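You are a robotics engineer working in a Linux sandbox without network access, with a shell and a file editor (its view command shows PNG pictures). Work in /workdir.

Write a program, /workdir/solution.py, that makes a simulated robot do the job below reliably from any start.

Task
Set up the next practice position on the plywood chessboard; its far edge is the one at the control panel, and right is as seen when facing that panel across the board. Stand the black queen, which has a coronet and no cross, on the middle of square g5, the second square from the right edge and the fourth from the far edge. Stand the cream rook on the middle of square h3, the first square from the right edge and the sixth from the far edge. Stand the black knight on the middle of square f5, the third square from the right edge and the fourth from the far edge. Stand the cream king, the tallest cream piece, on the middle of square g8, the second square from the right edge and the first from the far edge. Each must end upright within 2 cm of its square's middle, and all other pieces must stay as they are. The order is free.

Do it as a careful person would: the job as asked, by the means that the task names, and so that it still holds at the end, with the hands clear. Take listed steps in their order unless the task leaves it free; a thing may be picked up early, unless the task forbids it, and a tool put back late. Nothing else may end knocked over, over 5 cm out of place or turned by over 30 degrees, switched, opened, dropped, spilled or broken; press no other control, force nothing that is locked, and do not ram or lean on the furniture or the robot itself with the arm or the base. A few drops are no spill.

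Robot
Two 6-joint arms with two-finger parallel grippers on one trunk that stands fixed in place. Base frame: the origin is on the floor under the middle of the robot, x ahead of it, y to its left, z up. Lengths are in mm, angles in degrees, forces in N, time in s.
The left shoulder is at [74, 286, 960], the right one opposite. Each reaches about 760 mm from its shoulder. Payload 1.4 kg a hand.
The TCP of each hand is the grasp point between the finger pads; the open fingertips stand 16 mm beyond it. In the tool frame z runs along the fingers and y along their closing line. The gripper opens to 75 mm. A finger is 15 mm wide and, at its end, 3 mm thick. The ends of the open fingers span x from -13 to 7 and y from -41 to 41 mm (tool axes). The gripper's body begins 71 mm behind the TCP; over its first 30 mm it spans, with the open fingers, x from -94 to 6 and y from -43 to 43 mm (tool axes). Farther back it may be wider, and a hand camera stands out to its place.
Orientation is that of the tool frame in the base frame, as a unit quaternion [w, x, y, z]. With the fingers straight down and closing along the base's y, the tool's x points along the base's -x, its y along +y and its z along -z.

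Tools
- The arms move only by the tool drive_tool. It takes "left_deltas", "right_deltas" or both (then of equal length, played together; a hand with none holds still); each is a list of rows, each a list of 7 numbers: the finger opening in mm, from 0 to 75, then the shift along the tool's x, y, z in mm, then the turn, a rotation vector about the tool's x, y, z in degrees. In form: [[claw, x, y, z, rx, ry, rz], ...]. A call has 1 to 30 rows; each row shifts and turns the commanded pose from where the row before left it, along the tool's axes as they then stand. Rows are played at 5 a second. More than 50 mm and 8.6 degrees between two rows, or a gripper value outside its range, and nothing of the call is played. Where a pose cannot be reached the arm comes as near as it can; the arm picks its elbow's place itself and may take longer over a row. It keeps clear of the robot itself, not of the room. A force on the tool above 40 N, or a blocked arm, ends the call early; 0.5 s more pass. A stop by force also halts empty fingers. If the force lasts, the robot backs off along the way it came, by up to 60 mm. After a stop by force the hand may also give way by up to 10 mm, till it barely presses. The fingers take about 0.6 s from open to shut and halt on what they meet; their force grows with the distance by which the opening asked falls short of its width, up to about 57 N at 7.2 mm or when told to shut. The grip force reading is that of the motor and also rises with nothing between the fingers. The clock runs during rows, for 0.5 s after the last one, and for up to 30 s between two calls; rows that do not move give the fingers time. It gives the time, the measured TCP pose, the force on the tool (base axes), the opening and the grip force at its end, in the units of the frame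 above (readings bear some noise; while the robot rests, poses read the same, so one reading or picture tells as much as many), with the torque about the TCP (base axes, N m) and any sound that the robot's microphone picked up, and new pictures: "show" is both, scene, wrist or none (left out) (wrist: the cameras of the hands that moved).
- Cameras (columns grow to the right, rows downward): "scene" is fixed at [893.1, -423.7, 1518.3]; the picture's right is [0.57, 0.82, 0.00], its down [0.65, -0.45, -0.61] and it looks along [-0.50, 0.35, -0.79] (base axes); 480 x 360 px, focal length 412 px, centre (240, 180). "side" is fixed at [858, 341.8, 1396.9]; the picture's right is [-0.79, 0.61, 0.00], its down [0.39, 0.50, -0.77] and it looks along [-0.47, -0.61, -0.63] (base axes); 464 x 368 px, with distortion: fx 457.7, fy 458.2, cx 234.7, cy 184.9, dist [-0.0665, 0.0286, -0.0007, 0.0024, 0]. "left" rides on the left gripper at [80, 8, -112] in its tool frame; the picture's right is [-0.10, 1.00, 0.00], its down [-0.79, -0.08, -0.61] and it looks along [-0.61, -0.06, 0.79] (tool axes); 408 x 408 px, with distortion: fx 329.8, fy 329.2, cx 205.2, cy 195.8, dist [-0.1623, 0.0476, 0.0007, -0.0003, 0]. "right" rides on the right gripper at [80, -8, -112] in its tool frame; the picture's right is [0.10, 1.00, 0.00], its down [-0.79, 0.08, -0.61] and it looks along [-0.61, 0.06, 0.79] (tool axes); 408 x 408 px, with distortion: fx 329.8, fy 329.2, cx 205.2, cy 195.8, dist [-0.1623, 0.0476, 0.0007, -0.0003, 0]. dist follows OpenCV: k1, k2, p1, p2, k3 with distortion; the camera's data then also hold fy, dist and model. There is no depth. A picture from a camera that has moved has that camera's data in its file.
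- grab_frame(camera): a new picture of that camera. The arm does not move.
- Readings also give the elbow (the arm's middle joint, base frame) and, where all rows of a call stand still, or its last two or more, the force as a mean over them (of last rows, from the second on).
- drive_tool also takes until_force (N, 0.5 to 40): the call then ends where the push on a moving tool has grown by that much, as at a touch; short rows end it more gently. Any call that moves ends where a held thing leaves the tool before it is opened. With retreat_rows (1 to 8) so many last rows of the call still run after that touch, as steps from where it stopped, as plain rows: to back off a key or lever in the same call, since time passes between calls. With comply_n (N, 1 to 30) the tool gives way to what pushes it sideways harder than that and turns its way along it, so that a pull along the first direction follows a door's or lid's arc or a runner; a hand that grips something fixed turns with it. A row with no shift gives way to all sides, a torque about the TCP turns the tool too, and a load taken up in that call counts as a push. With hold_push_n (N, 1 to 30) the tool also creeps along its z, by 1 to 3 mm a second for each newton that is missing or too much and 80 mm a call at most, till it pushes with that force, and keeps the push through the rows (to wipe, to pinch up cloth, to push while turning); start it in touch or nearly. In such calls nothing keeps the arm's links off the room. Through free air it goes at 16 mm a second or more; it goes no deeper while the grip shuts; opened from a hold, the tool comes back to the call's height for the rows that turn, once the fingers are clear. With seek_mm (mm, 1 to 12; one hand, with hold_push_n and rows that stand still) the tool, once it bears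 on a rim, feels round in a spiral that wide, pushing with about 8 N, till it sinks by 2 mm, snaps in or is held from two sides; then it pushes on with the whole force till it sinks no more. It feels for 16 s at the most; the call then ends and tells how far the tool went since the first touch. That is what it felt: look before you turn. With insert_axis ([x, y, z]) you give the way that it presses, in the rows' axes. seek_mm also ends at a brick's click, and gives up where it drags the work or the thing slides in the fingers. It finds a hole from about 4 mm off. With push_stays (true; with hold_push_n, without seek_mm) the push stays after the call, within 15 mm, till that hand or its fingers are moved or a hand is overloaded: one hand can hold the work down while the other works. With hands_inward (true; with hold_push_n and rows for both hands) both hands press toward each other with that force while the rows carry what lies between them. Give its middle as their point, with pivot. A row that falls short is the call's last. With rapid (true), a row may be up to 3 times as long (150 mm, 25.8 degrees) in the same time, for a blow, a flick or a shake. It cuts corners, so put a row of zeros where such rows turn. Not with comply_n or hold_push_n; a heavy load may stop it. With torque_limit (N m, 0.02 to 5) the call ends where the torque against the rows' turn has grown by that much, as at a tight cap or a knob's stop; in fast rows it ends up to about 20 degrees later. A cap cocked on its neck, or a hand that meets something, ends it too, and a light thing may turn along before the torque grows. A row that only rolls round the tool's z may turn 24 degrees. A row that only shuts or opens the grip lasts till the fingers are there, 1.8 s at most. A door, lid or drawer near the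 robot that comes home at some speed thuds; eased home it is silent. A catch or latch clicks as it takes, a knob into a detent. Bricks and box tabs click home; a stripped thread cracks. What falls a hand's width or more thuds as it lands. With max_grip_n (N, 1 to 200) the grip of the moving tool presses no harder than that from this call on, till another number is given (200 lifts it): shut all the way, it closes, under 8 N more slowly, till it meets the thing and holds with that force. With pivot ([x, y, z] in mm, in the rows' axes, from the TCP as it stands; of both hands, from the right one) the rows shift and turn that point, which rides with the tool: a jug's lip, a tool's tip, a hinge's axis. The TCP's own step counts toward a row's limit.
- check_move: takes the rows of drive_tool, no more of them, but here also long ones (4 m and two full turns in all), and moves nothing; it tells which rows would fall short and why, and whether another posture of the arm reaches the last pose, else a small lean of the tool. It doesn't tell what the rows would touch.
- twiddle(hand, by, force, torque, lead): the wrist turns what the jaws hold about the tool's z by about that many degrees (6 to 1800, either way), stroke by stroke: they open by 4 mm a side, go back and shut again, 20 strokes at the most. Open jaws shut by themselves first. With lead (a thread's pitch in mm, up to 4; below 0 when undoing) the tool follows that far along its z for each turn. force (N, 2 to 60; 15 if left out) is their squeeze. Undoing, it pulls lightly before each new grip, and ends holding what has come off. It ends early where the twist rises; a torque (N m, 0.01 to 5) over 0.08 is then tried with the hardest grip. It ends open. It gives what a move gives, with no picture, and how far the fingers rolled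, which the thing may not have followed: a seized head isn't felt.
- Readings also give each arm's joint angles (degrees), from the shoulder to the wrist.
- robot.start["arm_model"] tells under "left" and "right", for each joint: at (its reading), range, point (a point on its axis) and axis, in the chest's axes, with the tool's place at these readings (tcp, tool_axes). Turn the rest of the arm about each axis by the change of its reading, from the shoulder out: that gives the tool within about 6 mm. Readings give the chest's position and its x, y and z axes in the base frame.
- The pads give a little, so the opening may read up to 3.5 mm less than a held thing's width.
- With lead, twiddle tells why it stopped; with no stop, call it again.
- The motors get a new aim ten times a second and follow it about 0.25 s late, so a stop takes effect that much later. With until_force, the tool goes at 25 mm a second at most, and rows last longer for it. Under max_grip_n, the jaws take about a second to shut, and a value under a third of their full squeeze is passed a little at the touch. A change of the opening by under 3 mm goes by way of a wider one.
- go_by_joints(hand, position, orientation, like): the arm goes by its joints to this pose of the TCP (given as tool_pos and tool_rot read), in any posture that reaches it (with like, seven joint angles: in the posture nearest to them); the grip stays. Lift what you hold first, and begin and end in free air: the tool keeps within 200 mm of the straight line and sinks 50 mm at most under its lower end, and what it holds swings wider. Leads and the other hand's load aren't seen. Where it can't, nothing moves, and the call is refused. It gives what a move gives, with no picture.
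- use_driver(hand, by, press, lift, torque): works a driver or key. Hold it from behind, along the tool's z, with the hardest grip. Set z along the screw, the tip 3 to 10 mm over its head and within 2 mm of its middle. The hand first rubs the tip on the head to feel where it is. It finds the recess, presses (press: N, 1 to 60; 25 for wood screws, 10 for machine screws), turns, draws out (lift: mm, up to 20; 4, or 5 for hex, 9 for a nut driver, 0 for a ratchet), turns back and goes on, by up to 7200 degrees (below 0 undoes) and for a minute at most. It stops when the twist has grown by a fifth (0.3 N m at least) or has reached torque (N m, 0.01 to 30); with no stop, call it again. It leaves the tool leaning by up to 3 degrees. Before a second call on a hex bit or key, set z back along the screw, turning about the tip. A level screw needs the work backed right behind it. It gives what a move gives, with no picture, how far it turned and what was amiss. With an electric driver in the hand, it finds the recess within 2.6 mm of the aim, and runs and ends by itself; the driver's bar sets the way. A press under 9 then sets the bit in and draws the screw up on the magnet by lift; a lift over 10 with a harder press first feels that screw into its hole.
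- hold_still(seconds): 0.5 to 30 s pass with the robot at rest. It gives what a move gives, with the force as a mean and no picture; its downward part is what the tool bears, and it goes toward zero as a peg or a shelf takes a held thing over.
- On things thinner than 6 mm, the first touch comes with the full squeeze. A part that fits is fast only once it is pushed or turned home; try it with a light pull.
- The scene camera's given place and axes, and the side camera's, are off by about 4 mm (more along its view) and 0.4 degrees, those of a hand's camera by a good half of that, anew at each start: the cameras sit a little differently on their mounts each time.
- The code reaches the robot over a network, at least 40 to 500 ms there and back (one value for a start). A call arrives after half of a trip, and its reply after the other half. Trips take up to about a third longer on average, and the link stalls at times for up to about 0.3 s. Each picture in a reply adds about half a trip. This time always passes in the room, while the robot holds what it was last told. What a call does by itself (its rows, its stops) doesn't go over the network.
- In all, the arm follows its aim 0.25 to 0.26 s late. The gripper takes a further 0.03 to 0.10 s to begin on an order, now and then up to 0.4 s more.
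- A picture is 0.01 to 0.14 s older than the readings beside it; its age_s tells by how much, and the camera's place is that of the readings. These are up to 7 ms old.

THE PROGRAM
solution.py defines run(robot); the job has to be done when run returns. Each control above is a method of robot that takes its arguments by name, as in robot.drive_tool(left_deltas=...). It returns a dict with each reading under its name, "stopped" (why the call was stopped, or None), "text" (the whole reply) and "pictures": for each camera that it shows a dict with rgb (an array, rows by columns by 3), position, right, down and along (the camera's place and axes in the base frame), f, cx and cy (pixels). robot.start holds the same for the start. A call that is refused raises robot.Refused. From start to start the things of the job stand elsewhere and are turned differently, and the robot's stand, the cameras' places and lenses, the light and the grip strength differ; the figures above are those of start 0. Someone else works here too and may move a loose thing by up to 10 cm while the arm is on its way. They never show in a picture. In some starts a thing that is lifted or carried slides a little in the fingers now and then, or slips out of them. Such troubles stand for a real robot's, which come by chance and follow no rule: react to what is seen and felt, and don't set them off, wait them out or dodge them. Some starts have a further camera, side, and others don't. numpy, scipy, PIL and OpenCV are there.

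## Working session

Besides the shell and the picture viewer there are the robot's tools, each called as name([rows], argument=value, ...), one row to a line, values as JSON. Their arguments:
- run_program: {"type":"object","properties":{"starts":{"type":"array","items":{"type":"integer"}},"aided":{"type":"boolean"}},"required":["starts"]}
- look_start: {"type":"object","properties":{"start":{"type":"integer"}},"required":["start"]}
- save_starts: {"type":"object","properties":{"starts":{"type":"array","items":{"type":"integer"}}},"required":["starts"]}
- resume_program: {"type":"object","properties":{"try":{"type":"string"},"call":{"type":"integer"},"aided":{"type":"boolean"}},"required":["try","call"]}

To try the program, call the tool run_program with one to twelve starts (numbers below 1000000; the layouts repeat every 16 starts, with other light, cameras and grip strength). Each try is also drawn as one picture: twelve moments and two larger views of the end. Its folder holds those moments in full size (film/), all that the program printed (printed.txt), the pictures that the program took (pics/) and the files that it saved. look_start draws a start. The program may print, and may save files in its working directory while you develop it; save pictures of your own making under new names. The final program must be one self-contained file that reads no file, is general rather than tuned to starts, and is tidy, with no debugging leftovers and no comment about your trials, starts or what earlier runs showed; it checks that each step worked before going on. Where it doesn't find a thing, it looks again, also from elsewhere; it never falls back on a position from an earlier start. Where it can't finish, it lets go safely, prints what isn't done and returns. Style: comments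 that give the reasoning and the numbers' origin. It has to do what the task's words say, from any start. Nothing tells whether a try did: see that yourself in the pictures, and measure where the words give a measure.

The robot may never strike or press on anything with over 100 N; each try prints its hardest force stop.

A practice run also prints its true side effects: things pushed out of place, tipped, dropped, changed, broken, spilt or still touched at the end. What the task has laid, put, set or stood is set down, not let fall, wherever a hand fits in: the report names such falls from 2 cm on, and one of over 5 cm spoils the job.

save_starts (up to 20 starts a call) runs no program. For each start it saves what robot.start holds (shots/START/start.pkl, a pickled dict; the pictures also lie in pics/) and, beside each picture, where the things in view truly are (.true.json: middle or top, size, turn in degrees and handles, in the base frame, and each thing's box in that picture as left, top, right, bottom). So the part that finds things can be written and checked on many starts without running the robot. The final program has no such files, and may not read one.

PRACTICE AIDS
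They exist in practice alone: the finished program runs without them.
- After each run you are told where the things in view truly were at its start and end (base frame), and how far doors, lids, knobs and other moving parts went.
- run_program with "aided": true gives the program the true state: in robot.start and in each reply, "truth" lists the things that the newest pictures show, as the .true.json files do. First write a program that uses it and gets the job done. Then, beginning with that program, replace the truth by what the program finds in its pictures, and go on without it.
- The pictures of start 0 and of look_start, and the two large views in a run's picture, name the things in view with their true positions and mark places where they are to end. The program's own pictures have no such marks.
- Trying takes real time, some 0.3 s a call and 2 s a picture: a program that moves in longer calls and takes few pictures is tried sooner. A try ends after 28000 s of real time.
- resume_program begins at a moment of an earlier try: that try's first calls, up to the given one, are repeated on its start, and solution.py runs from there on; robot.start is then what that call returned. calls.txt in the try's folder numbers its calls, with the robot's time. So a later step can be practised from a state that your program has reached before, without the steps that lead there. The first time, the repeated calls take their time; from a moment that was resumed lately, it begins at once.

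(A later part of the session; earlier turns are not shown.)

```bash
cd /workdir && cat parts/40_plan.py
```

```text
# ---------------------------------------------------------------- planning

TALLEST = 86.0  # the king
BESIDE = 80.0  # a drink can on the table reaches 79 mm above the board
FAR = 30.0  # clearances beyond this are all alike
CELL = 2.5


def build_distances(kind, cell=1.5):
    """Distance to a piece on a grid in its own frame, as (lowest corner, cell, grid)."""
    low = np.array([-17 - FAR, -17 - FAR, -FAR])
    x, y, z = np.meshgrid(*[np.arange(a, b, cell) for a, b in zip(low, -low + UP * TALLEST)], indexing="ij")
    inside = np.hypot(x, y) <= np.interp(z, *zip(*PROFILES[kind]), left=-1, right=-1)
    if kind == "knight":
        heights, *edges = zip(*HORSE)
        back, front, half = (np.interp(z, heights, edge, left=0, right=0) for edge in edges)
        inside |= (back < x) & (x < front) & (np.abs(y) < half)
    return low, cell, np.maximum(ndimage.distance_transform_edt(~inside, cell) - cell / 3, 0).astype(np.float32)


DISTANCES = {kind: build_distances(kind) for kind in PROFILES}


def piece_distance(piece, points):
    low, cell, grid = DISTANCES[piece.kind]
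    index = (piece.pose.inverse().apply(points) - low) / cell
    return ndimage.map_coordinates(grid, np.moveaxis(index, -1, 0), order=1, cval=FAR)


def panel_distance(x, y, z):
    return np.sqrt(sum(np.maximum(a - v, v - b).clip(0) ** 2 for v, a, b in zip((x, y, z), *PANEL.tolist())))


class Obstacles:
    """Distance to the pieces and the panel, on a grid. What stands beside the
    deck is not mapped, so all the space there counts as taken up to BESIDE."""

    LOW, HIGH = np.array([-470.0, -470, -5]), np.array([300.0, 420, 320])

    def __init__(self, pieces):
        lines = [np.arange(a, b, CELL, dtype=np.float32) for a, b in zip(self.LOW, self.HIGH)]
        x, y, z = np.meshgrid(*lines, indexing="ij", sparse=True)
        beside = np.hypot((HALF_DECK - np.maximum(np.abs(x), np.abs(y))).clip(0), (z - BESIDE).clip(0))
        self.grid = np.minimum(beside, panel_distance(x, y, z)).clip(0, FAR)
        for piece in pieces:
            points = piece.points().reshape(-1, 3)
            low, high = (np.rint((end - self.LOW) / CELL).astype(int).clip(0)
                         for end in (points.min(0) - FAR, points.max(0) + FAR))
            window = tuple(map(slice, low, high))
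            cells = np.stack(np.meshgrid(*[line[w] for line, w in zip(lines, window)], indexing="ij"), -1)
            self.grid[window] = np.minimum(self.grid[window], piece_distance(piece, cells))

    def clearance(self, points, places):
        """Least distance of a rigid set of points, shifted to each of some places."""
        reach = points + places.min(0)
        points = points[(reach[:, 2] < TALLEST + FAR) | (reach[:, 1] < PANEL[1, 1] + FAR)]
        strides = np.array(self.grid.strides) // self.grid.itemsize
        # Cells are counted from the first place, so that its own rounding does not add.
        cells = np.unique(np.rint((points + places[0] - self.LOW) / CELL).astype(int) @ strides)
        shifts = np.rint((places - places[0]) / CELL).astype(int) @ strides
        return self.grid.take(shifts[:, None] + cells, mode="clip").min(1, initial=FAR)


def headroom(points, pose):
    """Clearance of the hand over all that can stand on the board, and from the panel."""
    points = pose.apply(points)
    return min(points[:, 2].min() - TALLEST, panel_distance(*points.T).min())


def risk(clearance):
    """Cost of passing this close. The hand is known to 2 or 3 mm and held to 3 to 5."""
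    return np.where(clearance < 3.5, np.inf, np.exp((12 - clearance) / 3))


# Heights at which the pads close, each with a cost. The lower grip is the surer;
# the higher keeps the trailing camera farther from the other pieces.
GRIP_HEIGHTS = {"queen": [(52, 0), (60, 0.5)], "king": [(55, 0), (63, 0.5)],
                "rook": [(43, 0), (48, 0.5)], "knight": [(40, 0), (46, 0.5)]}
FINGER_GAP = 10.0  # between a pad and the piece while the fingers pass it
YAWS = np.arange(-70.0, 91, 10)
LIFTS = np.arange(15.0, 106, 15)


class Stand:
    """A way for the open hand to stand round a piece, and its way in from above."""

    def __init__(self, place, yaw, tilt, opening):
        self.yaw, self.tilt, self.opening = yaw, tilt, opening
        self.pose = hand_pose(place, yaw, tilt)
        self.cost, self.hover, self.clearance = np.inf, None, 0.0


def grasp_at(piece, yaw, tilt, height):
    """The hand centred on, and wide enough for, all that the fingers reach down to."""
    points, closing = piece.points().reshape(-1, 3), about_z(yaw)[:, 1]
    across = (points[points[:, 2] > height - 20] - piece.pose.p) @ closing
    place = piece.pose.p + UP * height + closing * (across.max() + across.min()) / 2
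    return Stand(place, yaw, tilt, round(np.ptp(across) + 2 * FINGER_GAP))


def rate_stands(arm, stands, obstacles):
    """Those of some stands that can be reached on a straight way from above
    everything. Far out the arm cannot rise straight up, so the way may slant back."""
    spare = np.minimum(*(arm.spare([stand.pose.shifted(UP * lift) for stand in stands]) for lift in (0, LIFTS[0])))
    reachable = [stand for stand, degrees in zip(stands, spare) if degrees > 0]
    ways = []
    for stand in reachable:
        points = arm.skin(stand.opening) @ stand.pose.R.T
        lowest = stand.pose.p[2] + points[:, 2].min()
        for slant in (0.0, 0.35, 0.8):
            way = (UP - slant * about_z(stand.yaw)[:, 0]) * (TALLEST + 22 - lowest)
            places = stand.pose.p + np.linspace(0, 1, 16)[:, None] * way
            clearance = min(obstacles.clearance(points, places).min(), lowest - 4)
            if np.isfinite(risk(clearance)):
                ways.append((risk(clearance) + 0.2 * slant + (stand.yaw / 110) ** 2, stand, stand.pose.shifted(way), clearance))
    for (cost, stand, hover, clearance), spare in zip(ways, arm.spare([way[2] for way in ways])):
        if spare > 0 and cost < stand.cost:
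            stand.cost, stand.hover, stand.clearance = cost, hover, clearance
    return [stand for stand in reachable if stand.hover]


def grasp_flaws(arm, grasp, piece, others):
    """Cost of others hiding the piece's foot from the hand camera, and of
    missing a knight's flat cheeks."""
    eye = (grasp.pose @ arm.mount).p
    axis = piece.pose.p + np.linspace(2, 30, 5)[:, None] * UP
    rays = eye + (axis[:, None] - eye) * np.linspace(0, 1, 30)[:, None]
    hidden = np.min([piece_distance(other, rays).min(1) for other in others] + [[FAR] * 5], 0) < 6
    askew = piece.pose.R[:, 0] @ grasp.pose.R[:, 1] if piece.kind == "knight" else 0.0
    return 1.5 * hidden.mean() + 4 * askew ** 2


def plan_carry(arm, piece, obstacles, grasp, stands):
    """The cheapest way to carry a held piece to one of some stands: (cost, poses, stand).

    A shortest path over heading, lift and place. Height costs, since a piece that
    comes loose just over the board stays standing; so it goes round others if it can."""
    held = (grasp.pose.inverse() @ piece.pose).apply(SLABS[piece.kind].reshape(-1, 3))
    points = np.r_[arm.skin(grasp.opening - 2 * FINGER_GAP), held]
    start, step, height = grasp.pose.p, 3 * CELL, grasp.pose.p[2]
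    span = 4 * np.rint((np.sort([start, stands[0].pose.p], 0) + [[-80], [80]] - start) / (4 * step))
    lines = [start[k] + step * np.arange(span[0, k], span[1, k] + 1) for k in range(2)]
    spots = np.stack(np.meshgrid(height + LIFTS, *lines, indexing="ij"), -1)[..., [1, 2, 0]]
    shape = (len(YAWS), *spots.shape[:3])

    def carrying(place, yaw):
        """Each 10 mm of lift takes about a degree more of tilt to stay within reach."""
        return hand_pose(place, yaw, grasp.tilt + (place[2] - height - LIFTS[0]) / 10)

    # Reach changes smoothly, so it is solved for every fourth place and spread.
    coarse = spots[:, ::4, ::4]
    cost = np.full(shape, np.inf)
    for k, yaw in enumerate(YAWS):
        axes = np.array([carrying(level[0, 0], yaw).R for level in spots])
        spare = arm.solve(coarse.reshape(-1, 3), axes.repeat(coarse[0].size // 3, 0))[1].reshape(coarse.shape[:3])
        for level, lift in enumerate(LIFTS):
            ok = ndimage.map_coordinates(spare[level], np.indices(shape[2:]) / 4, order=1, mode="nearest") > -2
            if ok.any():
                clearance = obstacles.clearance(points @ axes[level].T, spots[level][ok])
                # Past the field's edge a loose piece would land on the step.
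                off_edge = np.abs(spots[level][ok][:, :2]).max(1) > HALF_FIELD - 8
                cost[k, level][ok] = 1 + min((lift / 25) ** 2, lift / 10) + off_edge + risk(clearance - 2)
    number = np.arange(cost.size).reshape(shape)
    edges = []
    for move, length in (((1, 0, 0, 0), 8), ((0, 1, 0, 0), 15), ((0, 0, 1, 0), step), ((0, 0, 0, 1), step),
                         ((0, 0, 1, 1), 1.41 * step), ((0, 0, 1, -1), 1.41 * step)):
        a, b = (number[tuple(slice(max(0, sign * m), n + min(0, sign * m)) for m, n in zip(move, shape))].ravel()
                for sign in (1, -1))
        weight = (cost.flat[a] + cost.flat[b]) * length / 300  # 150 mm of free way cost 1
        edges.append(np.c_[a, b, weight][np.isfinite(weight)])
    a, b, weight = np.concatenate(edges).T

    def node(stand):
        i, j = (np.abs(lines[k] - stand.pose.p[k]).argmin() for k in range(2))
        return number[np.abs(YAWS - stand.yaw).argmin(), 0, i, j]

    graph = sparse.csr_matrix((weight, (a.astype(int), b.astype(int))), (cost.size,) * 2)
    totals, before = dijkstra(graph, False, node(grasp), return_predecessors=True)
    stand = min(stands, key=lambda s: totals[node(s)] + s.cost)
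    nodes = [node(stand)]
    while before[nodes[-1]] >= 0:
        nodes.append(before[nodes[-1]])
    k, *cell = np.unravel_index(nodes[::-1], shape)
    track = np.c_[spots[tuple(cell)], YAWS[k]]
    track[-1, :2] = stand.pose.p[:2]
    track[1:-1] = (track[:-2] + 2 * track[1:-1] + track[2:]) / 4
    return totals[node(stand)] + stand.cost, [carrying(row[:3], row[3]) for row in track], stand


Plan = collections.namedtuple("Plan", "cost piece goal grasp path stand")


def plan_move(arm, piece, others, goal):
    """Choose the grasp, the path and the set-down for one piece; the cost is
    infinite if there is no way. The piece stays upright only if the hand keeps
    its tilt, so one tilt has to reach both ends. Farther out takes more tilt."""
    obstacles = Obstacles(others)
    near = [other for other in others if np.linalg.norm(other.pose.p - piece.pose.p) < 150]
    options = []
    for height, extra in GRIP_HEIGHTS[piece.kind]:
        found = []
        for tilt in range(12, 67, 3):
            grasps = rate_stands(arm, [grasp_at(piece, yaw, tilt, height) for yaw in YAWS], obstacles)
            if not grasps:
                continue
            for grasp in grasps:
                grasp.cost += grasp_flaws(arm, grasp, piece, near) + extra + tilt / 10
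            grasp = min(grasps, key=lambda stand: stand.cost)
            stands = rate_stands(arm, [Stand(goal + UP * height, yaw, tilt, grasp.opening) for yaw in YAWS], obstacles)
            if stands:
                found.append((grasp.cost + min(stand.cost for stand in stands), grasp, stands))
            if len(found) == 5:
                break
        options += found
    best = Plan(np.inf, piece, goal, None, None, None)
    for least, grasp, stands in sorted(options, key=lambda option: option[0]):
        if least + 5 < best.cost:  # not worth searching for a gain smaller than a long carry's cost
            cost, path, stand = plan_carry(arm, piece, obstacles, grasp, stands)
            if grasp.cost + cost < best.cost:
                best = Plan(grasp.cost + cost, piece, goal, grasp, path, stand)
    return best
```

```bash
cd /workdir && cat parts/50_work.py
```

```text
# ---------------------------------------------------------------- the work

GRIP_FORCE = 25.0  # N; a piece weighs well under 1 N, and a harder squeeze can pop a round one out
IN_PLACE = 12.0  # of the 20 mm allowed; the rest covers the measurement
LOOK_HEIGHT = 135.0


def goal_of(job):
    return np.array([MIDDLES[job[3] - 1], MIDDLES[job[4] - 1], 0.0])


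class Worker:
    """Keeps a map of the pieces and moves one at a time."""

    def __init__(self, robot):
        self.robot, self.pieces, self.views = robot, [], []
        cameras = {name: Camera(picture) for name, picture in robot.start["pictures"].items()}
        fixed = [name for name in cameras if name not in ("left", "right")]
        score, board = max((find_board(cameras[name]) for name in fixed), key=lambda fit: fit[0])
        if score < 25:
            raise Trouble("the board was not found")
        hand, other = ("right", "left") if board.p[1] < 0 else ("left", "right")
        self.park(other)
        self.arm = Arm(robot, hand, board)
        self.fixed = {}
        for name in fixed:
            camera = cameras[name].at(board.inverse() @ cameras[name].pose)
            score, twist, _ = register(camera, spread(0.6, 8), 9000)
            if score > 25:
                self.fixed[name] = camera.pose.nudged(twist)

    def park(self, hand):
        """Slide the idle hand in front of its own shoulder, out of the other's way."""
        pose = tool_reading(self.robot.start, hand)
        shift = np.array([0, (280 if hand == "left" else -280) - pose.p[1], 0]) @ pose.R / 10
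        self.robot.drive_tool(**{f"{hand}_deltas": [[WIDE_OPEN, *shift.tolist(), 0, 0, 0]] * 10})

    # ------------------------------------------------------------ looking

    def hand_view(self):
        arm = self.arm
        camera = arm.photograph()
        hand = camera.pose @ arm.mount.inverse()
        # The margin covers the camera's mounting error of 2 to 3 mm.
        view = View(camera, camera.covered_by([hand.apply(solid) for solid in hand_solids(arm.width)[:-2]], 8))
        note("view", view=view, work=self)
        return view

    def fixed_views(self):
        views = []
        for name, pose in self.fixed.items():
            camera = Camera(self.robot.grab_frame(camera=name)["pictures"][name]).at(pose)
            solids = [self.arm.from_base.apply(solid) for solid in robot_solids(self.arm.reply)]
            views.append(View(camera, camera.covered_by(solids + [box_corners(*PANEL)], 6)))
            note("view", view=views[-1], work=self)
        return views

    def viewpoint(self, place, yaw, height):
        """The steepest reachable pose that shows a place just beyond the fingertips."""
        arm, poses = self.arm, []
        for tilt in range(8, 50, 3):
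            camera = hand_pose(UP * height, yaw, tilt) @ arm.mount
            ray = camera.R @ (0, -0.2, 1)
            poses.append(hand_pose(np.r_[place[:2] - (camera.p + ray * (25 - camera.p[2]) / ray[2])[:2], height], yaw, tilt))
        return next((pose for pose, spare in zip(poses, arm.spare(poses))
                     if spare > 2 and headroom(arm.skin(WIDE_OPEN), pose) > 20), None)

    def travel(self, target):
        """Move the empty hand above everything; by way of the near edge if the straight way fails."""
        arm = self.arm
        points = arm.skin(round(max(arm.opening, arm.width)))
        least = min(15, headroom(points, arm.pose) - 2)
        for via in ([], [hand_pose((-220, -40, 150), 10, 35)]):
            stops = [arm.pose, *via, target]
            path = [pose for a, b in zip(stops, stops[1:]) for pose in a.line_to(b, 28)]
            if arm.spare(path).min() > -4 and min(headroom(points, pose) for pose in path) > least:
                arm.lead = np.zeros(3)
                return arm.follow(path)
        raise Trouble("no free way for the hand")

    def look(self, spots):
        """Update the map from fresh pictures of some (place, heading of the hand)."""
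        self.arm.opening = WIDE_OPEN
        views = []
        for place, yaw in spots:
            # Until a picture has shown the hand's error, it stays higher.
            pose = self.viewpoint(place, yaw, LOOK_HEIGHT if len(self.arm.error.angles) else LOOK_HEIGHT + 45)
            if pose:
                self.travel(pose)
                view = self.hand_view()
                views += [view] if self.arm.sure else []
            if len(views) == 1:
                views += self.fixed_views()
        self.views = views
        self.pieces = map_pieces(self.pieces, views)
        note("map", work=self)

    def survey(self):
        self.look([((-160, -150), 0), ((-130, -170), -40), ((-120, -170), 30), ((-40, -100), -20), ((-30, -40), 40),
                   ((-120, 60), 60), ((-130, 90), 25), ((-140, 80), -15), ((-30, 60), 20)])

    def find(self, job):
        """The piece of a job. Of several that might be it, the one least like any other kind."""
        def certainty(piece):
            others = self.others(piece)
            rivals = [Piece(piece.colour, kind, piece.pose) for kind in PROFILES if kind != piece.kind]
            return support(piece, others, self.views)[0] - max(support(r, others, self.views)[0] for r in rivals)

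        return max((piece for piece in self.pieces if (piece.colour, piece.kind) == job[:2]), key=certainty, default=None)

    def others(self, piece):
        return [other for other in self.pieces if other is not piece]

    def replace(self, old, new):
        self.pieces = self.others(old) + [new]
        return new

    def done(self, job):
        piece = self.find(job)
        return bool(piece) and piece.upright and np.linalg.norm(piece.pose.p - goal_of(job)) < IN_PLACE

    # ------------------------------------------------------------ moving a piece

    def confirm(self, piece):
        """Measure a standing piece again from where the hand is."""
        view = self.hand_view()
        others = self.others(piece)
        _, found = slide_to_fit(piece, others, [view], 6)
        note("confirm", piece=piece, found=found, before=view.support(piece, others), after=view.support(found, others))
        return piece

    def pick(self, plan):
        arm, grasp, piece = self.arm, plan.grasp, plan.piece
        arm.opening = grasp.opening
        self.travel(grasp.hover)
        self.confirm(piece)
        arm.settle(grasp.hover, 4)
        # The fingertips are still clear of the piece's top here.
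        share = min(1.0, (piece.height + 24 - grasp.pose.p[2]) / (grasp.hover.p - grasp.pose.p)[2])
        above = grasp.pose.shifted(share * (grasp.hover.p - grasp.pose.p))
        arm.follow(grasp.hover.line_to(above, 12))
        self.confirm(piece)
        arm.settle(above, 3)
        arm.follow(above.line_to(grasp.pose, 9))
        self.confirm(piece)
        miss = arm.settle(grasp.pose, 2)
        note("at grasp", miss=miss, work=self)
        arm.grip(0, max_grip_n=GRIP_FORCE)
        note("gripped", work=self)
        if arm.width < 4:
            raise Trouble(f"the fingers closed beside the {piece}")
        return arm.pose.inverse() @ piece.pose

    def check_held(self, piece, held):
        view = self.hand_view()
        hand = view.camera.pose @ self.arm.mount.inverse()
        others, expected = self.others(piece), piece.at(hand @ held)
        _, found = slide_to_fit(expected, others, [view], 10, np.array([expected.pose.R[:, 2], hand.R[:, 1]]))
        note("held", piece=expected, found=found, before=view.support(expected, others), after=view.support(found, others), work=self)
        return hand.inverse() @ found.pose

    def carry(self, plan, held):
        arm, path = self.arm, plan.path
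        # Rising, the hand stays about 7 mm under its aim.
        arm.lead[2] = max(arm.lead[2], 7)
        arm.follow(arm.pose.line_to(path[0], 8))
        arm.settle(path[0], 4)
        held = self.check_held(plan.piece, held)
        for i in range(1, len(path), 7):
            leg = path[i:i + 7]
            arm.follow(leg)
            miss = leg[-1].p - arm.pose.p
            arm.correct(np.r_[miss[:2] / 2, max(miss[2], 0)])
            held = self.check_held(plan.piece, held)
        return held

    def put(self, plan, held):
        arm, stand, piece = self.arm, plan.stand, plan.piece
        target = Pose(plan.goal - stand.pose.R @ held.p, stand.pose.R)
        above = Pose(np.r_[target.p[:2], arm.pose.p[2]], target.R)
        arm.settle(above, 2.5)
        arm.lead[2] = min(arm.lead[2], 0)
        arm.follow(above.line_to(target, 6))
        miss = arm.settle(target.shifted(-UP), 2.0)
        note("down", miss=miss, work=self)
        self.check_held(piece, held)
        piece = self.replace(piece, piece.at(Pose(np.r_[(arm.pose @ held).p[:2], 0], about_z(stand.yaw - plan.grasp.yaw) @ piece.pose.R)))
        arm.grip(stand.opening)
        self.confirm(piece)
        arm.lead[2] = max(arm.lead[2], 7)
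        arm.follow(target.line_to(stand.hover, 12))
        self.confirm(piece)

    def plan(self, job, pieces, piece):
        return plan_move(self.arm, piece, [other for other in pieces if other is not piece], goal_of(job))

    def choose(self, jobs):
        """The next move. A piece set down can hinder the next, so two are planned both ways round."""
        plans = [self.plan(job, self.pieces, self.find(job)) for job in jobs[:2]]
        if len(plans) == 1:
            return plans[0]

        def total(k):
            first = plans[k]
            if not first.grasp:
                return np.inf
            moved = first.piece.at(Pose(first.goal, about_z(first.stand.yaw - first.grasp.yaw) @ first.piece.pose.R))
            return first.cost + min(self.plan(jobs[1 - k], self.others(first.piece) + [moved], plans[1 - k].piece).cost, 1000)

        return plans[min(range(2), key=total)]

    def work(self):
        self.survey()
        jobs = list(JOBS)
        while jobs:
            plan = self.choose(jobs)
            note("plan", plan=plan)
            self.put(plan, self.carry(plan, self.pick(plan)))
            jobs = [job for job in jobs if job[:2] != (plan.piece.colour, plan.piece.kind)]
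            self.look([(plan.goal, -20), (plan.goal, 30)])
        self.survey()
        print([self.done(job) for job in JOBS])


def run(robot):
    try:
        Worker(robot).work()
    except Trouble as trouble:
        print("Not done:", trouble)
```

```bash
cd /workdir && ls runs && cat runs/010_start3/trace.txt | head -120 && cat dev/exp1.py
```

```text
002_start0
003_start0
004_start2
004_start23
004_start5
007_start3
008_start3
009_start3
010_start3
q [24.19 45.59 60.3  22.38 85.99 -3.26] [[24.2 45.6 60.1 22.6 86.  -3.3]] lag [-0.01  0.55 -0.58 -0.11 -0.6  -0.34] tau [-0.03 -1.56 -3.65 -2.9   0.05 -0.12]
1 -0.30 1 moved [-0.01  0.15 -0.58  0.28 -0.   -0.04] lag 0.10 tau [ 0.02  0.02 -0.01 -0.04 -0.04 -0.03]
1 -0.30 1 moved [ 0.02 -0.07  0.29 -0.6  -0.04  0.02] lag -0.13 tau [ 0.29 -0.65 -0.89 -0.6  -0.14 -0.05]
1 -0.30 1 moved [-0.02  0.07 -0.19  0.12 -0.02 -0.01] lag -0.50 tau [-0.23 -0.36 -0.35 -0.17  0.03 -0.03]
1 -0.30 1 moved [ 0.04 -0.14 -0.34  0.31 -0.21 -0.  ] lag -0.66 tau [ 0.32  1.28  2.27  1.67 -0.13  0.03]
1 -0.30 1 moved [-0.06 -0.06  0.09 -0.03  0.1   0.02] lag -0.90 tau [-0.04 -0.03  0.64  0.64 -0.04 -0.01]
1 -0.30 1 moved [-0.02  0.07 -0.32  0.22 -0.11  0.04] lag -1.28 tau [ 0.05 -1.65 -1.55 -0.81 -0.04 -0.04]
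1 -0.30 1 moved [ 0.08 -0.61  0.46 -0.52  0.02  0.  ] lag -0.97 tau [ 0.78  0.17  1.71  1.57 -0.26  0.02]
1  0.30 1 moved [-0.14  0.04  0.08  0.29 -0.14 -0.02] lag -0.70 tau [ 0.08 -0.21  0.69  0.72 -0.07 -0.01]
1  0.30 1 moved [ 0.08  0.02  0.03 -0.03  0.01 -0.05] lag -0.42 tau [ 0.04 -0.68 -1.12 -0.8  -0.03 -0.02]
1  0.30 1 moved [-0.01  0.08 -0.13  0.15 -0.18 -0.05] lag -0.20 tau [ 0.04 -0.85 -2.25 -1.83 -0.01 -0.06]
1  0.30 1 moved [-0.03  0.04 -0.37  0.32  0.03  0.08] lag 0.06 tau [ 0.71 -0.08 -0.6  -0.56 -0.2   0.  ]
1  0.30 1 moved [ 0.04 -0.02  0.14 -0.23  0.05  0.02] lag 0.38 tau [ 0.18 -0.24 -0.98 -0.86 -0.02 -0.03]
1  0.30 1 moved [-0.02  0.11 -0.17  0.06 -0.01 -0.01] lag 0.57 tau [ 0.4   0.7   0.24 -0.06 -0.1  -0.  ]
1  0.30 1 moved [ 0.06 -0.02  0.53 -0.39 -0.02 -0.06] lag 0.89 tau [-0.12  0.05 -0.61 -0.62  0.06 -0.02]
1  0.30 1 moved [-0.07  0.8  -0.37  0.28 -0.19 -0.07] lag 0.38 tau [-0.38 -0.92 -2.06 -1.62  0.12 -0.07]
1  0.30 1 moved [ 0.11  0.22 -0.25  0.19  0.18  0.04] lag 0.46 tau [ 0.34 -0.98 -3.01 -2.51  0.03  0.06]
1  0.30 1 moved [-0.03  0.28 -0.17 -0.11 -0.02 -0.02] lag 0.49 tau [ 0.5   0.79  0.28 -0.06 -0.08 -0.01]
1 -0.30 1 moved [-0.03 -0.1   0.21 -0.1  -0.02 -0.02] lag 0.29 tau [-0.14 -0.58 -1.6  -1.32  0.08 -0.02]
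1 -0.30 1 moved [-0.01  0.11 -0.05 -0.17  0.01 -0.01] lag -0.13 tau [ 0.84  1.24  1.4   0.84 -0.24  0.06]
1 -0.30 1 moved [-0.07 -0.01  0.13  0.04  0.09  0.04] lag -0.41 tau [ 0.16 -0.43 -1.28 -1.05 -0.   -0.03]
2 -0.30 1 moved [ 0.04  0.07  0.23 -0.46 -0.11 -0.06] lag -0.13 tau [-0.25 -0.36 -0.05  0.09  0.06 -0.01]
2 -0.30 1 moved [-0.01 -0.13 -0.18  0.41 -0.03 -0.  ] lag -0.25 tau [-0.17 -1.27 -2.47 -1.86  0.07 -0.  ]
2 -0.30 1 moved [-0.02 -0.02 -0.57 -0.3   0.03  0.04] lag 0.02 tau [-0.15  1.37  2.38  1.75 -0.05  0.08]
2 -0.30 1 moved [-0.05  0.02 -0.6   0.59 -0.04 -0.03] lag 0.32 tau [ 0.04 -0.96 -2.05 -1.6  -0.02  0.03]
2 -0.30 1 moved [ 0.02 -0.22  0.1  -0.4  -0.03  0.  ] lag -0.08 tau [-0.14 -0.31 -1.05 -0.89  0.06 -0.  ]
2 -0.30 1 moved [ 0.06  0.11 -0.8   0.59  0.22  0.08] lag 0.42 tau [ 0.2  -0.5  -0.94 -0.74 -0.03  0.01]
2 -0.30 1 moved [ 0.02 -0.03 -0.29  0.05 -0.06  0.03] lag 0.42 tau [-0.61 -0.79 -1.13 -0.81  0.17 -0.04]
2  0.30 1 moved [ 0.08  0.01  0.1  -0.51  0.1  -0.01] lag 0.62 tau [-0.17  0.89  1.48  1.08  0.01  0.04]
2  0.30 1 moved [-0.08  0.06  0.14  0.2  -0.1   0.01] lag 0.77 tau [ 0.32  1.02  1.34  0.91 -0.11  0.  ]
2  0.30 1 moved [-0.01 -0.04  0.32 -0.18 -0.03 -0.  ] lag 0.75 tau [ 0.29  0.69  1.03  0.74 -0.1   0.01]
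2  0.30 1 moved [ 0.04  0.05  0.4   0.09  0.03 -0.06] lag 0.65 tau [ 0.25 -0.35 -0.13  0.04 -0.06  0.03]
2  0.30 1 moved [ 0.   -0.07  0.39  0.03 -0.05  0.04] lag 0.57 tau [ 0.66  0.51  1.1   0.85 -0.17  0.03]
2  0.30 1 moved [-0.15  0.16  0.98 -0.09 -0.16 -0.11] lag -0.11 tau [-0.18 -1.03 -2.1  -1.59  0.06 -0.07]
2  0.30 1 moved [ 0.16 -0.04  0.23 -0.3   0.14  0.09] lag -0.04 tau [ 0.19  0.32  1.08  0.9  -0.05  0.02]
2  0.30 1 moved [-0.09 -0.01  0.    0.38 -0.02 -0.07] lag 0.26 tau [ 0.65  0.63  1.95  1.61 -0.23  0.05]
2  0.30 1 moved [ 0.05  0.03  0.43 -0.11 -0.01  0.07] lag 0.13 tau [ 0.23  0.81  1.81  1.42 -0.07  0.04]
2  0.30 1 moved [ 0.13 -0.04  0.49  0.23  0.1   0.02] lag -0.06 tau [ 0.19  0.52  1.58  1.3  -0.07  0.04]
2 -0.30 1 moved [-0.13  0.04 -0.15 -0.38 -0.05 -0.15] lag -0.21 tau [-0.1  -0.11  0.82  0.83  0.03 -0.03]
2 -0.30 1 moved [-0.03 -0.03 -0.48  0.22 -0.05  0.1 ] lag -0.03 tau [ 0.42  0.56  1.63  1.32 -0.18  0.06]
2 -0.30 1 moved [ 0.1  -0.1  -0.31  0.15  0.1   0.03] lag -0.02 tau [-0.46  0.05  0.7   0.66  0.09 -0.02]
3 -0.40 1 moved [-0.11  0.04 -0.33 -0.32  0.03 -0.04] lag -0.48 tau [-0.47  0.43  0.58  0.37  0.11 -0.01]
3 -0.40 1 moved [ 0.09 -0.01  0.49 -0.89 -0.04 -0.05] lag 0.01 tau [ 0.15 -1.26 -2.28 -1.67 -0.01 -0.06]
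3 -0.40 1 moved [-0.    0.   -1.11  0.47  0.02  0.08] lag -0.87 tau [ 0.49  0.49  1.57  1.29 -0.16  0.04]
3 -0.40 1 moved [-0.09 -0.05  0.52 -0.82 -0.02 -0.09] lag -0.45 tau [-0.06  0.31 -0.13 -0.24  0.    0.  ]
3 -0.40 1 moved [ 0.11  0.06 -0.18  0.07  0.07  0.04] lag -0.92 tau [ 0.37 -0.74 -1.36 -1.02 -0.07 -0.01]
3 -0.40 1 moved [ 0.02 -0.07  0.17 -1.16 -0.04  0.08] lag -0.16 tau [-0.03  0.82  1.38  0.99  0.02  0.02]
3 -0.40 1 moved [-0.02  0.06 -0.07 -0.24  0.   -0.05] lag -0.32 tau [-0.14  0.25  0.65  0.5   0.06 -0.  ]
3  0.40 1 moved [0.04 0.01 0.02 0.39 0.1  0.03] lag -0.32 tau [-0.61 -0.06  0.01  0.06  0.19 -0.02]
3  0.40 1 moved [-0.17 -0.    0.79 -0.26 -0.09 -0.09] lag 0.35 tau [-0.3  -1.16 -1.88 -1.3   0.06 -0.01]
3  0.40 1 moved [ 0.11  0.11 -0.27  0.43  0.02  0.  ] lag 0.32 tau [-0.11 -0.04  0.3   0.3   0.02  0.  ]
3  0.40 1 moved [-0.01 -0.09  0.13  0.75 -0.03 -0.06] lag -0.04 tau [ 0.2  -1.21 -1.61 -1.06 -0.03 -0.04]
3  0.40 1 moved [-0.01  0.05 -0.12  0.31  0.01  0.13] lag 0.05 tau [-0.38  0.29  0.42  0.28  0.1  -0.04]
3  0.40 1 moved [-0.01 -0.14  0.34 -0.2  -0.01 -0.01] lag 0.65 tau [ 0.04  0.43  1.52  1.29 -0.06  0.  ]
3  0.40 1 moved [-0.01 -0.04  0.07  0.76 -0.03 -0.06] lag 0.29 tau [ 0.3  -0.1   1.19  1.19 -0.1   0.04]
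3  0.40 1 moved [ 0.11  0.16 -0.23  0.44 -0.01  0.  ] lag 0.25 tau [-0.79  0.37  1.01  0.84  0.22  0.  ]
3  0.40 1 moved [-0.13 -0.05  0.31 -0.01 -0.13 -0.05] lag 0.66 tau [-0.21  0.43  0.92  0.73  0.04  0.03]
3  0.40 1 moved [ 0.01 -0.09 -0.01  1.03  0.13  0.03] lag 0.03 tau [ 0.25 -1.42 -2.76 -2.09 -0.01 -0.02]
3 -0.40 1 moved [-0.   -0.   -0.01 -0.51 -0.05 -0.02] lag 0.13 tau [ 0.58 -0.87 -1.68 -1.28 -0.14  0.02]
3 -0.40 1 moved [ 0.02  0.19 -0.61 -0.1   0.11  0.05] lag -0.16 tau [-0.26  0.55  0.21 -0.06  0.05 -0.  ]
3 -0.40 1 moved [ 0.02 -0.18 -0.12 -0.03 -0.22 -0.04] lag -0.53 tau [ 0.14  0.83  1.46  1.06 -0.05 -0.01]
0 -0.15 1 moved [-0.17 -0.05  0.1  -0.11  0.1   0.06] lag -0.00 tau [-0.44 -1.34 -1.62 -1.03  0.09 -0.07]
0 -0.15 1 moved [-0.01  0.1  -0.17 -0.08 -0.   -0.03] lag -0.14 tau [-0.6   0.28  0.57  0.42  0.16 -0.07]
0 -0.15 1 moved [-0.12 -0.04  0.09 -0.07 -0.05  0.03] lag -0.17 tau [-0.45  0.18  0.61  0.51  0.07 -0.08]
0 -0.15 1 moved [-0.15  0.05 -0.07  0.02 -0.12 -0.09] lag -0.17 tau [-0.27 -0.24 -0.19 -0.08  0.04 -0.02]
0 -0.15 1 moved [-0.08 -0.1   0.06  0.1   0.25  0.07] lag -0.24 tau [-1.12  0.65  1.2   0.88  0.23 -0.12]
0 -0.15 1 moved [-0.05  0.04 -0.06  0.03 -0.04 -0.03] lag -0.33 tau [-0.12  0.72  1.28  0.94  0.02 -0.04]
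0 -0.15 1 moved [-0.35  0.01 -0.01  0.04 -0.17  0.  ] lag -0.13 tau [-0.5   0.49  0.63  0.39  0.09 -0.05]
0  0.15 1 moved [ 0.06  0.01  0.14 -0.15  0.05  0.04] lag -0.04 tau [ 0.17  0.61  1.14  0.82 -0.09 -0.01]
0  0.15 1 moved [ 0.11 -0.02  0.13 -0.16 -0.08 -0.01] lag 0.01 tau [ 0.21 -0.84 -1.25 -0.86 -0.03  0.06]
0  0.15 1 moved [ 0.1   0.02 -0.04  0.01  0.08  0.06] lag 0.05 tau [ 0.59 -0.6  -0.34 -0.09 -0.18  0.05]
0  0.15 1 moved [ 0.02 -0.06  0.23 -0.16  0.02  0.01] lag 0.18 tau [-0.16  0.63  1.42  1.11  0.06  0.01]
0  0.15 1 moved [ 0.06  0.08 -0.21  0.24 -0.17 -0.11] lag 0.27 tau [ 0.57  0.58  1.07  0.78 -0.21  0.03]
0  0.15 1 moved [ 0.19 -0.    0.03 -0.04  0.15  0.12] lag 0.23 tau [ 0.47  0.15  0.66  0.55 -0.14  0.03]
0  0.15 1 moved [ 0.09  0.01 -0.02  0.    0.07  0.06] lag 0.29 tau [ 0.51  0.47  0.8   0.57 -0.13  0.08]
0  0.15 1 moved [ 0.28 -0.01  0.02 -0.01  0.01 -0.25] lag 0.16 tau [-0.18 -0.55 -0.26 -0.04  0.06 -0.  ]
0  0.15 1 moved [ 0.17  0.03 -0.07  0.04  0.09  0.01] lag 0.14 tau [ 0.19 -0.2   0.4   0.45 -0.07  0.  ]
0  0.15 1 moved [ 0.04  0.03  0.03 -0.13 -0.24 -0.  ] lag 0.25 tau [ 0.55  0.57  0.84  0.56 -0.15  0.02]
0 -0.15 1 moved [-0.2  -0.08  0.09 -0.12 -0.09 -0.03] lag 0.30 tau [ 0.03  1.15  2.58  2.   -0.07  0.01]
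0 -0.15 1 moved [ 0.09  0.1   0.22 -0.06  0.15  0.04] lag 0.06 tau [ 0.4   0.11  0.15  0.09 -0.14  0.04]
0 -0.15 1 moved [-0.1  -0.05  0.21 -0.27 -0.01  0.03] lag 0.01 tau [ 0.02 -0.91 -0.78 -0.39 -0.03 -0.06]
4 -0.40 1 moved [ 0.08 -0.04  0.    0.03  0.06  0.05] lag -0.39 tau [ 0.82 -0.72 -0.5  -0.19 -0.25  0.08]
4 -0.40 1 moved [ 0.07 -0.07  0.17 -0.14 -0.15 -0.13] lag -0.63 tau [ 0.08 -0.9  -0.94 -0.54 -0.   -0.02]
4 -0.40 1 moved [-0.06  0.08 -0.3   0.26 -0.52  0.07] lag -0.52 tau [-0.2  -1.53 -1.62 -0.93  0.01 -0.05]
4 -0.40 1 moved [ 0.01  0.05 -0.08  0.09 -0.36  0.06] lag -0.56 tau [ 0.02 -0.44 -0.37 -0.16 -0.05  0.05]
4 -0.40 1 moved [-0.06 -0.14  0.32 -0.28 -0.56 -0.06] lag -0.39 tau [-0.05 -0.61 -0.96 -0.67  0.01  0.01]
4 -0.40 1 moved [ 0.06  0.06 -0.14  0.08 -0.34  0.07] lag -0.45 tau [-0.19 -0.48 -1.01 -0.79  0.05  0.  ]
4 -0.40 1 moved [-0.06 -0.02  0.01 -0.01 -0.44 -0.09] lag -0.41 tau [ 0.22  0.25  0.71  0.58 -0.12  0.04]
4  0.40 1 moved [ 0.02  0.05 -0.11  0.08  0.11 -0.04] lag -0.13 tau [ 0.09  0.75  1.55  1.18 -0.07  0.04]
4  0.40 1 moved [ 0.13 -0.01  0.09 -0.05  0.3  -0.02] lag -0.03 tau [ 0.34 -1.54 -1.95 -1.26 -0.03 -0.07]
4  0.40 1 moved [-0.13  0.01  0.23 -0.26  0.33 -0.01] lag 0.04 tau [-0.46 -0.3  -0.34 -0.2   0.17 -0.03]
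4  0.40 1 moved [-0.07 -0.05 -0.01  0.05 -0.01  0.06] lag 0.45 tau [-0.4  -0.04  0.68  0.65  0.1  -0.02]
4  0.40 1 moved [-0.04 -0.03  0.09 -0.12  0.39  0.02] lag 0.46 tau [-0.16 -0.06  0.15  0.16  0.04 -0.04]
4  0.40 1 moved [ 0.12 -0.01 -0.58  0.94  0.54  0.03] lag 0.32 tau [ 0.08  0.7   2.06  1.69 -0.02  0.01]
4  0.40 1 moved [-0.1  -0.04  0.18 -0.11  0.17 -0.06] lag 0.56 tau [-0.03 -0.08 -0.27 -0.23  0.05  0.02]
4  0.40 1 moved [ 0.02  0.05 -0.22  0.02  0.41 -0.04] lag 0.55 tau [-0.02  0.21  0.45  0.34  0.03  0.03]
4  0.40 1 moved [ 0.07 -0.07  0.11 -0.22  0.49  0.09] lag 0.46 tau [ 0.11  0.44  0.73  0.53 -0.01  0.01]
4  0.40 1 moved [ 0.01 -0.04  0.28 -0.03  0.45 -0.06] lag 0.40 tau [-0.46 -0.9  -0.78 -0.36  0.14 -0.02]
4 -0.40 1 moved [-0.07  0.18 -0.4   0.35 -0.16  0.03] lag 0.17 tau [-0.3  -0.36 -0.28 -0.15  0.08 -0.03]
4 -0.40 1 moved [ 0.09 -0.03  0.02 -0.    0.07  0.06] lag -0.30 tau [ 0.43 -0.04  0.1   0.1  -0.11  0.02]
4 -0.40 1 moved [ 0.02 -0.03  0.04 -0.07 -0.15 -0.06] lag -0.56 tau [ 0.06  0.05  0.04  0.02 -0.02  0.03]
1 -2.00 1 moved [-0.08 -0.84 -0.02 -0.11 -0.44 -0.08] lag -1.33 tau [-0.44 -2.38 -2.08 -1.05  0.1  -0.03]
1  2.00 1 moved [ 0.13  0.12  0.01 -0.54 -0.02 -0.03] lag 0.55 tau [ 0.56  0.22 -0.22 -0.31 -0.11  0.04]
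1  1.00 1 moved [ 0.02  0.83 -0.19  0.53  0.02  0.13] lag 0.72 tau [ 0.29 -0.9  -3.07 -2.57  0.   -0.07]
1 -1.00 1 moved [-0.06  0.05  0.23 -0.3  -0.    0.06] lag -0.33 tau [ 0.02  0.23  1.61  1.44 -0.03  0.04]
1 -2.00 4 moved [-0.12 -1.1   0.04  0.29  0.03 -0.07] lag -1.23 tau [ 0.07 -1.25 -1.03 -0.47 -0.06  0.01]
1  2.00 4 moved [ 0.08  0.09 -0.1  -0.12 -0.02  0.1 ] lag 0.67 tau [-0.02  0.28  0.17  0.04 -0.01  0.01]
1  1.00 4 moved [ 0.    0.74 -0.02 -0.08 -0.02 -0.08] lag 0.94 tau [-0.28  0.23  0.01 -0.11  0.09 -0.02]
1 -1.00 4 moved [-0.05 -0.05 -0.2   0.41 -0.04 -0.  ] lag -0.01 tau [-0.09 -0.87 -2.22 -1.79  0.05 -0.04]
1 -2.00 10 moved [ 0.13 -0.88 -0.12 -0.28  0.13 -0.03] lag -1.13 tau [ 0.51  0.98  2.98  2.47 -0.16  0.04]
1  2.00 10 moved [-0.14  0.39  0.02  0.08 -0.12  0.08] lag 0.48 tau [-0.14 -0.74 -1.88 -1.53  0.07 -0.06]
1  1.00 10 moved [ 0.07  0.55  0.29 -0.2   0.04 -0.04] lag 0.93 tau [-0.15  0.39 -0.27 -0.44  0.09 -0.02]
1 -1.00 10 moved [ 0.02 -0.12 -0.33  0.32 -0.07  0.05] lag 0.04 tau [-0.3  -0.93 -2.67 -2.2   0.1  -0.01]
2 -2.00 1 moved [-0.17 -0.04 -2.61  0.44 -0.04 -0.09] lag 0.80 tau [ 0.14  0.3   1.17  1.01 -0.08  0.08]
2  2.00 1 moved [ 0.18  0.23  1.52 -0.18  0.1   0.  ] lag 1.29 tau [-0.19 -0.01 -1.87 -1.8   0.1  -0.02]
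2  1.00 1 moved [-0.08  0.09  1.12 -0.06 -0.13 -0.06] lag 1.17 tau [ 0.19  1.13  2.36  1.82 -0.09  0.02]
2 -1.00 1 moved [-0.12 -0.06  0.02  0.1   0.07  0.  ] lag 0.14 tau [ 0.08 -0.57 -1.01 -0.76 -0.03 -0.02]
2 -2.00 4 moved [ 0.11 -0.12 -1.74 -0.28 -0.14 -0.01] lag -0.12 tau [ 0.03 -0.3   0.12  0.22 -0.08 -0.04]
2  2.00 4 moved [ 0.03  0.13  1.91 -0.58  0.2   0.06] lag -0.03 tau [ 0.52  0.4   1.41  1.19 -0.17  0.02]
2  1.00 4 moved [0.01 0.12 0.27 0.38 0.04 0.06] lag 0.71 tau [ 0.56  0.31  0.5   0.36 -0.12  0.04]
def note(*a,**k): pass
def run(robot):
    np.set_printoptions(precision=2,suppress=True,linewidth=200)
    g=[t for t in robot.start['truth'] if t['name']=='square g five'][0]; B=Pose(np.array(g['top'])+(135,27,0))
    arm=Arm(robot,'right',B); out=[]; K=arm.kinematics
    P=lambda *a: out.append(' '.join(str(x) for x in a))
    ik=lambda pose: K.inverse(pose.p[None],pose.R[None])[0][0]
    def fk(q): p,R,J=K.forward(q[None]); return Pose(p[0],R[0])
    def tau():
        J=K.forward(arm.angles)[2][0]; return -J.T@np.r_[np.array(arm.reply['right_wrist_torque'])*1000,arm.reply['right_ft_force']]/1000
    T=hand_pose((-125,65,160),30,52)
    arm.play(arm.aim.line_to(T,25))
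    P('q',ik(arm.read),arm.angles,'lag',ik(arm.aim)-ik(arm.read),'tau',tau())
    def step(j,d,rows=1):
        q=ik(arm.aim); r0=ik(arm.read); e=np.eye(6)[j]
        arm.play([fk(q+e*d*(i+1)/rows) for i in range(rows)])
        P(j,'%5.2f'%d,rows,'moved',ik(arm.read)-r0,'lag %.2f'%(ik(arm.aim)-ik(arm.read))[j],'tau',tau())
    for j,s in ((1,.3),(2,.3),(3,.4),(0,.15),(4,.4)):
        for d in [-s]*7+[s]*10+[-s]*3: step(j,d)
    for rows in (1,4,10):
        for d in (-2,2,1,-1): step(1,d,rows)
    for rows in (1,4):
        for d in (-2,2,1,-1): step(2,d,rows)
    open('trace.txt','w').write('\n'.join(out))
```

```bash
cd /workdir && for d in runs/008* runs/009*; do echo $d; ls $d | head -20; done; cat runs/009*/trace.txt | cut -c1-220 | tail -75
```

```text
runs/008_start3
calls.txt
film
film.png
log.pkl
pics
printed.txt
solution.py
trace.txt
runs/009_start3
calls.txt
film
film.png
pics
printed.txt
solution.py
trace.txt
['stopped', 'text', 'every row is in reach', 'truth', 'pictures'] every row is in reach
['stopped', 'text', 'taken', 'truth', 'pictures'] taken
   read-aim z: 4.4:3.2 0.0:3.6 0.0:3.6 6.5:3.4 8.2:3.5 | z 138.5 [-6.8, -3.5, -2.6] [22.5, 51.5, 0.0, 52.4, 29.0, 77.4, -11.5]
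step -6 rows 1
   read-aim z: 9.2:4.2 0.0:4.6 0.0:4.6 0.0:4.5 11.8:4.1 13.5:3.9 | z 132.9 [1.5, 0.8, 1.9] [22.5, 51.7, 0.0, 53.3, 28.0, 77.4, -11.6]
step -6 rows 1
   read-aim z: 14.5:2.8 0.0:3.1 0.0:3.1 0.0:3.1 17.1:2.6 18.8:2.5 | z 125.5 [2.6, -0.1, 0.9] [22.5, 51.8, 0.0, 54.5, 27.1, 77.4, -11.6]
step -6 rows 1
   read-aim z: 19.9:3.4 0.0:2.8 0.0:2.7 0.0:2.7 22.6:2.2 24.4:2.1 | z 119.1 [2.5, 1.2, 0.8] [22.5, 52.0, 0.0, 55.8, 25.7, 77.4, -11.6]
step 10 rows 1
   read-aim z: 25.4:0.4 0.0:1.2 0.0:1.2 0.0:1.3 27.8:0.9 29.6:0.9 | z 127.9 [-6.2, -1.7, -1.3] [22.6, 51.9, 0.0, 54.0, 27.6, 77.4, -11.6]
step 10 rows 1
   read-aim z: 30.7:-0.9 0.0:0.4 0.0:0.4 0.0:0.4 33.3:0.1 35.1:0.2 | z 137.2 [-6.3, -0.7, -0.8] [22.5, 51.7, 0.0, 52.2, 29.4, 77.4, -11.6]
step -8 rows 1
   read-aim z: 36.1:3.0 0.0:3.3 0.0:3.3 0.0:3.2 38.6:2.9 40.4:2.8 | z 131.8 [1.8, 1.0, 1.8] [22.6, 51.9, 0.0, 53.1, 28.4, 77.4, -11.6]
step -8 rows 1
   read-aim z: 41.4:3.6 0.0:4.0 0.0:3.9 0.0:3.8 43.9:3.5 45.6:3.4 | z 124.4 [0.8, 0.1, 2.1] [22.6, 52.0, 0.0, 54.5, 26.9, 77.4, -11.6]
step 12 rows 1
   read-aim z: 46.6:-3.3 0.0:-3.0 0.0:-2.9 0.0:-2.9 49.2:-3.2 51.0:-3.0 | z 130.0 [-4.7, -1.5, -0.7] [22.6, 51.8, 0.0, 53.5, 28.4, 77.4, -11.6]
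step 12 rows 1
   read-aim z: 52.0:6.6 0.0:7.0 0.0:7.0 0.0:7.0 54.6:6.7 56.3:6.7 | z 151.7 [-5.3, -1.6, -0.7] [22.6, 51.6, 0.0, 49.5, 31.5, 77.4, -11.6]
step -12 rows 1
   read-aim z: 57.3:7.7 0.0:8.2 0.0:8.1 0.0:8.0 59.8:7.5 61.6:7.3 | z 140.3 [0.6, 0.8, 1.5] [22.5, 51.9, 0.0, 51.3, 29.9, 77.3, -11.7]
step -6 rows 6
   read-aim z: 63.6:7.3 64.9:7.2 66.7:7.1 | z 134.1 [-1.6, -0.3, 1.0] [22.6, 52.1, 0.0, 52.3, 28.6, 77.4, -11.7]
step -6 rows 6
   read-aim z: 68.7:2.8 69.9:2.5 71.7:2.4 | z 123.4 [2.9, 1.3, 1.6] [22.6, 52.3, 0.0, 54.2, 27.0, 77.4, -11.7]
step -6 rows 6
   read-aim z: 73.7:5.9 75.0:5.8 76.7:5.7 | z 120.7 [1.2, 0.1, 0.8] [22.6, 52.4, 0.0, 54.7, 26.1, 77.3, -11.7]
step 10 rows 6
   read-aim z: 78.7:-1.7 80.0:-1.7 81.8:-1.6 | z 123.4 [-2.3, -0.4, -1.2] [22.5, 52.3, 0.0, 54.2, 26.9, 77.3, -11.7]
step 10 rows 6
   read-aim z: 83.8:-1.9 85.0:-1.0 86.8:-0.9 | z 134.1 [-5.0, -1.6, -1.5] [22.6, 52.1, 0.0, 52.2, 29.3, 77.3, -11.7]
step -8 rows 6
   read-aim z: 88.8:5.7 90.1:5.4 91.9:5.3 | z 132.3 [1.6, -0.3, 1.9] [22.6, 52.2, 0.0, 52.5, 28.5, 77.3, -11.7]
step -8 rows 6
   read-aim z: 93.9:1.9 95.2:2.0 96.9:2.0 | z 121.0 [-1.3, -0.5, 0.4] [22.6, 52.4, 0.0, 54.5, 26.7, 77.3, -11.7]
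step 12 rows 6
   read-aim z: 98.9:0.1 100.2:0.2 102.0:0.3 | z 131.3 [-5.3, -2.8, -1.0] [22.6, 52.2, 0.0, 52.7, 28.5, 77.3, -11.7]
step 12 rows 6
   read-aim z: 104.0:3.5 105.3:3.6 107.0:3.6 | z 146.6 [-5.2, -1.9, -1.5] [22.6, 51.9, 0.0, 49.9, 31.2, 77.3, -11.7]
step -12 rows 6
   read-aim z: 109.0:2.0 110.3:1.8 112.2:1.7 | z 132.7 [2.3, 1.4, 1.0] [22.6, 52.2, 0.0, 52.2, 29.1, 77.3, -11.7]
-2 127.7 -1.3
-2 127.3 0.3
-2 125.8 0.8
-2 126.6 3.6
-2 125.4 4.4
-2 123.4 4.4
-2 121.1 4.1
-2 120.4 5.4
-2 116.4 3.4
2 116.4 1.4
2 115.9 -1.1
2 117.5 -1.5
2 117.0 -4.0
2 120.2 -2.8
2 123.2 -1.8
2 123.3 -3.7
2 123.2 -5.8
2 128.2 -2.8
2 132.6 -0.4
2 133.5 -1.5
2 139.4 2.4
2 139.9 0.9
2 144.2 3.2
```

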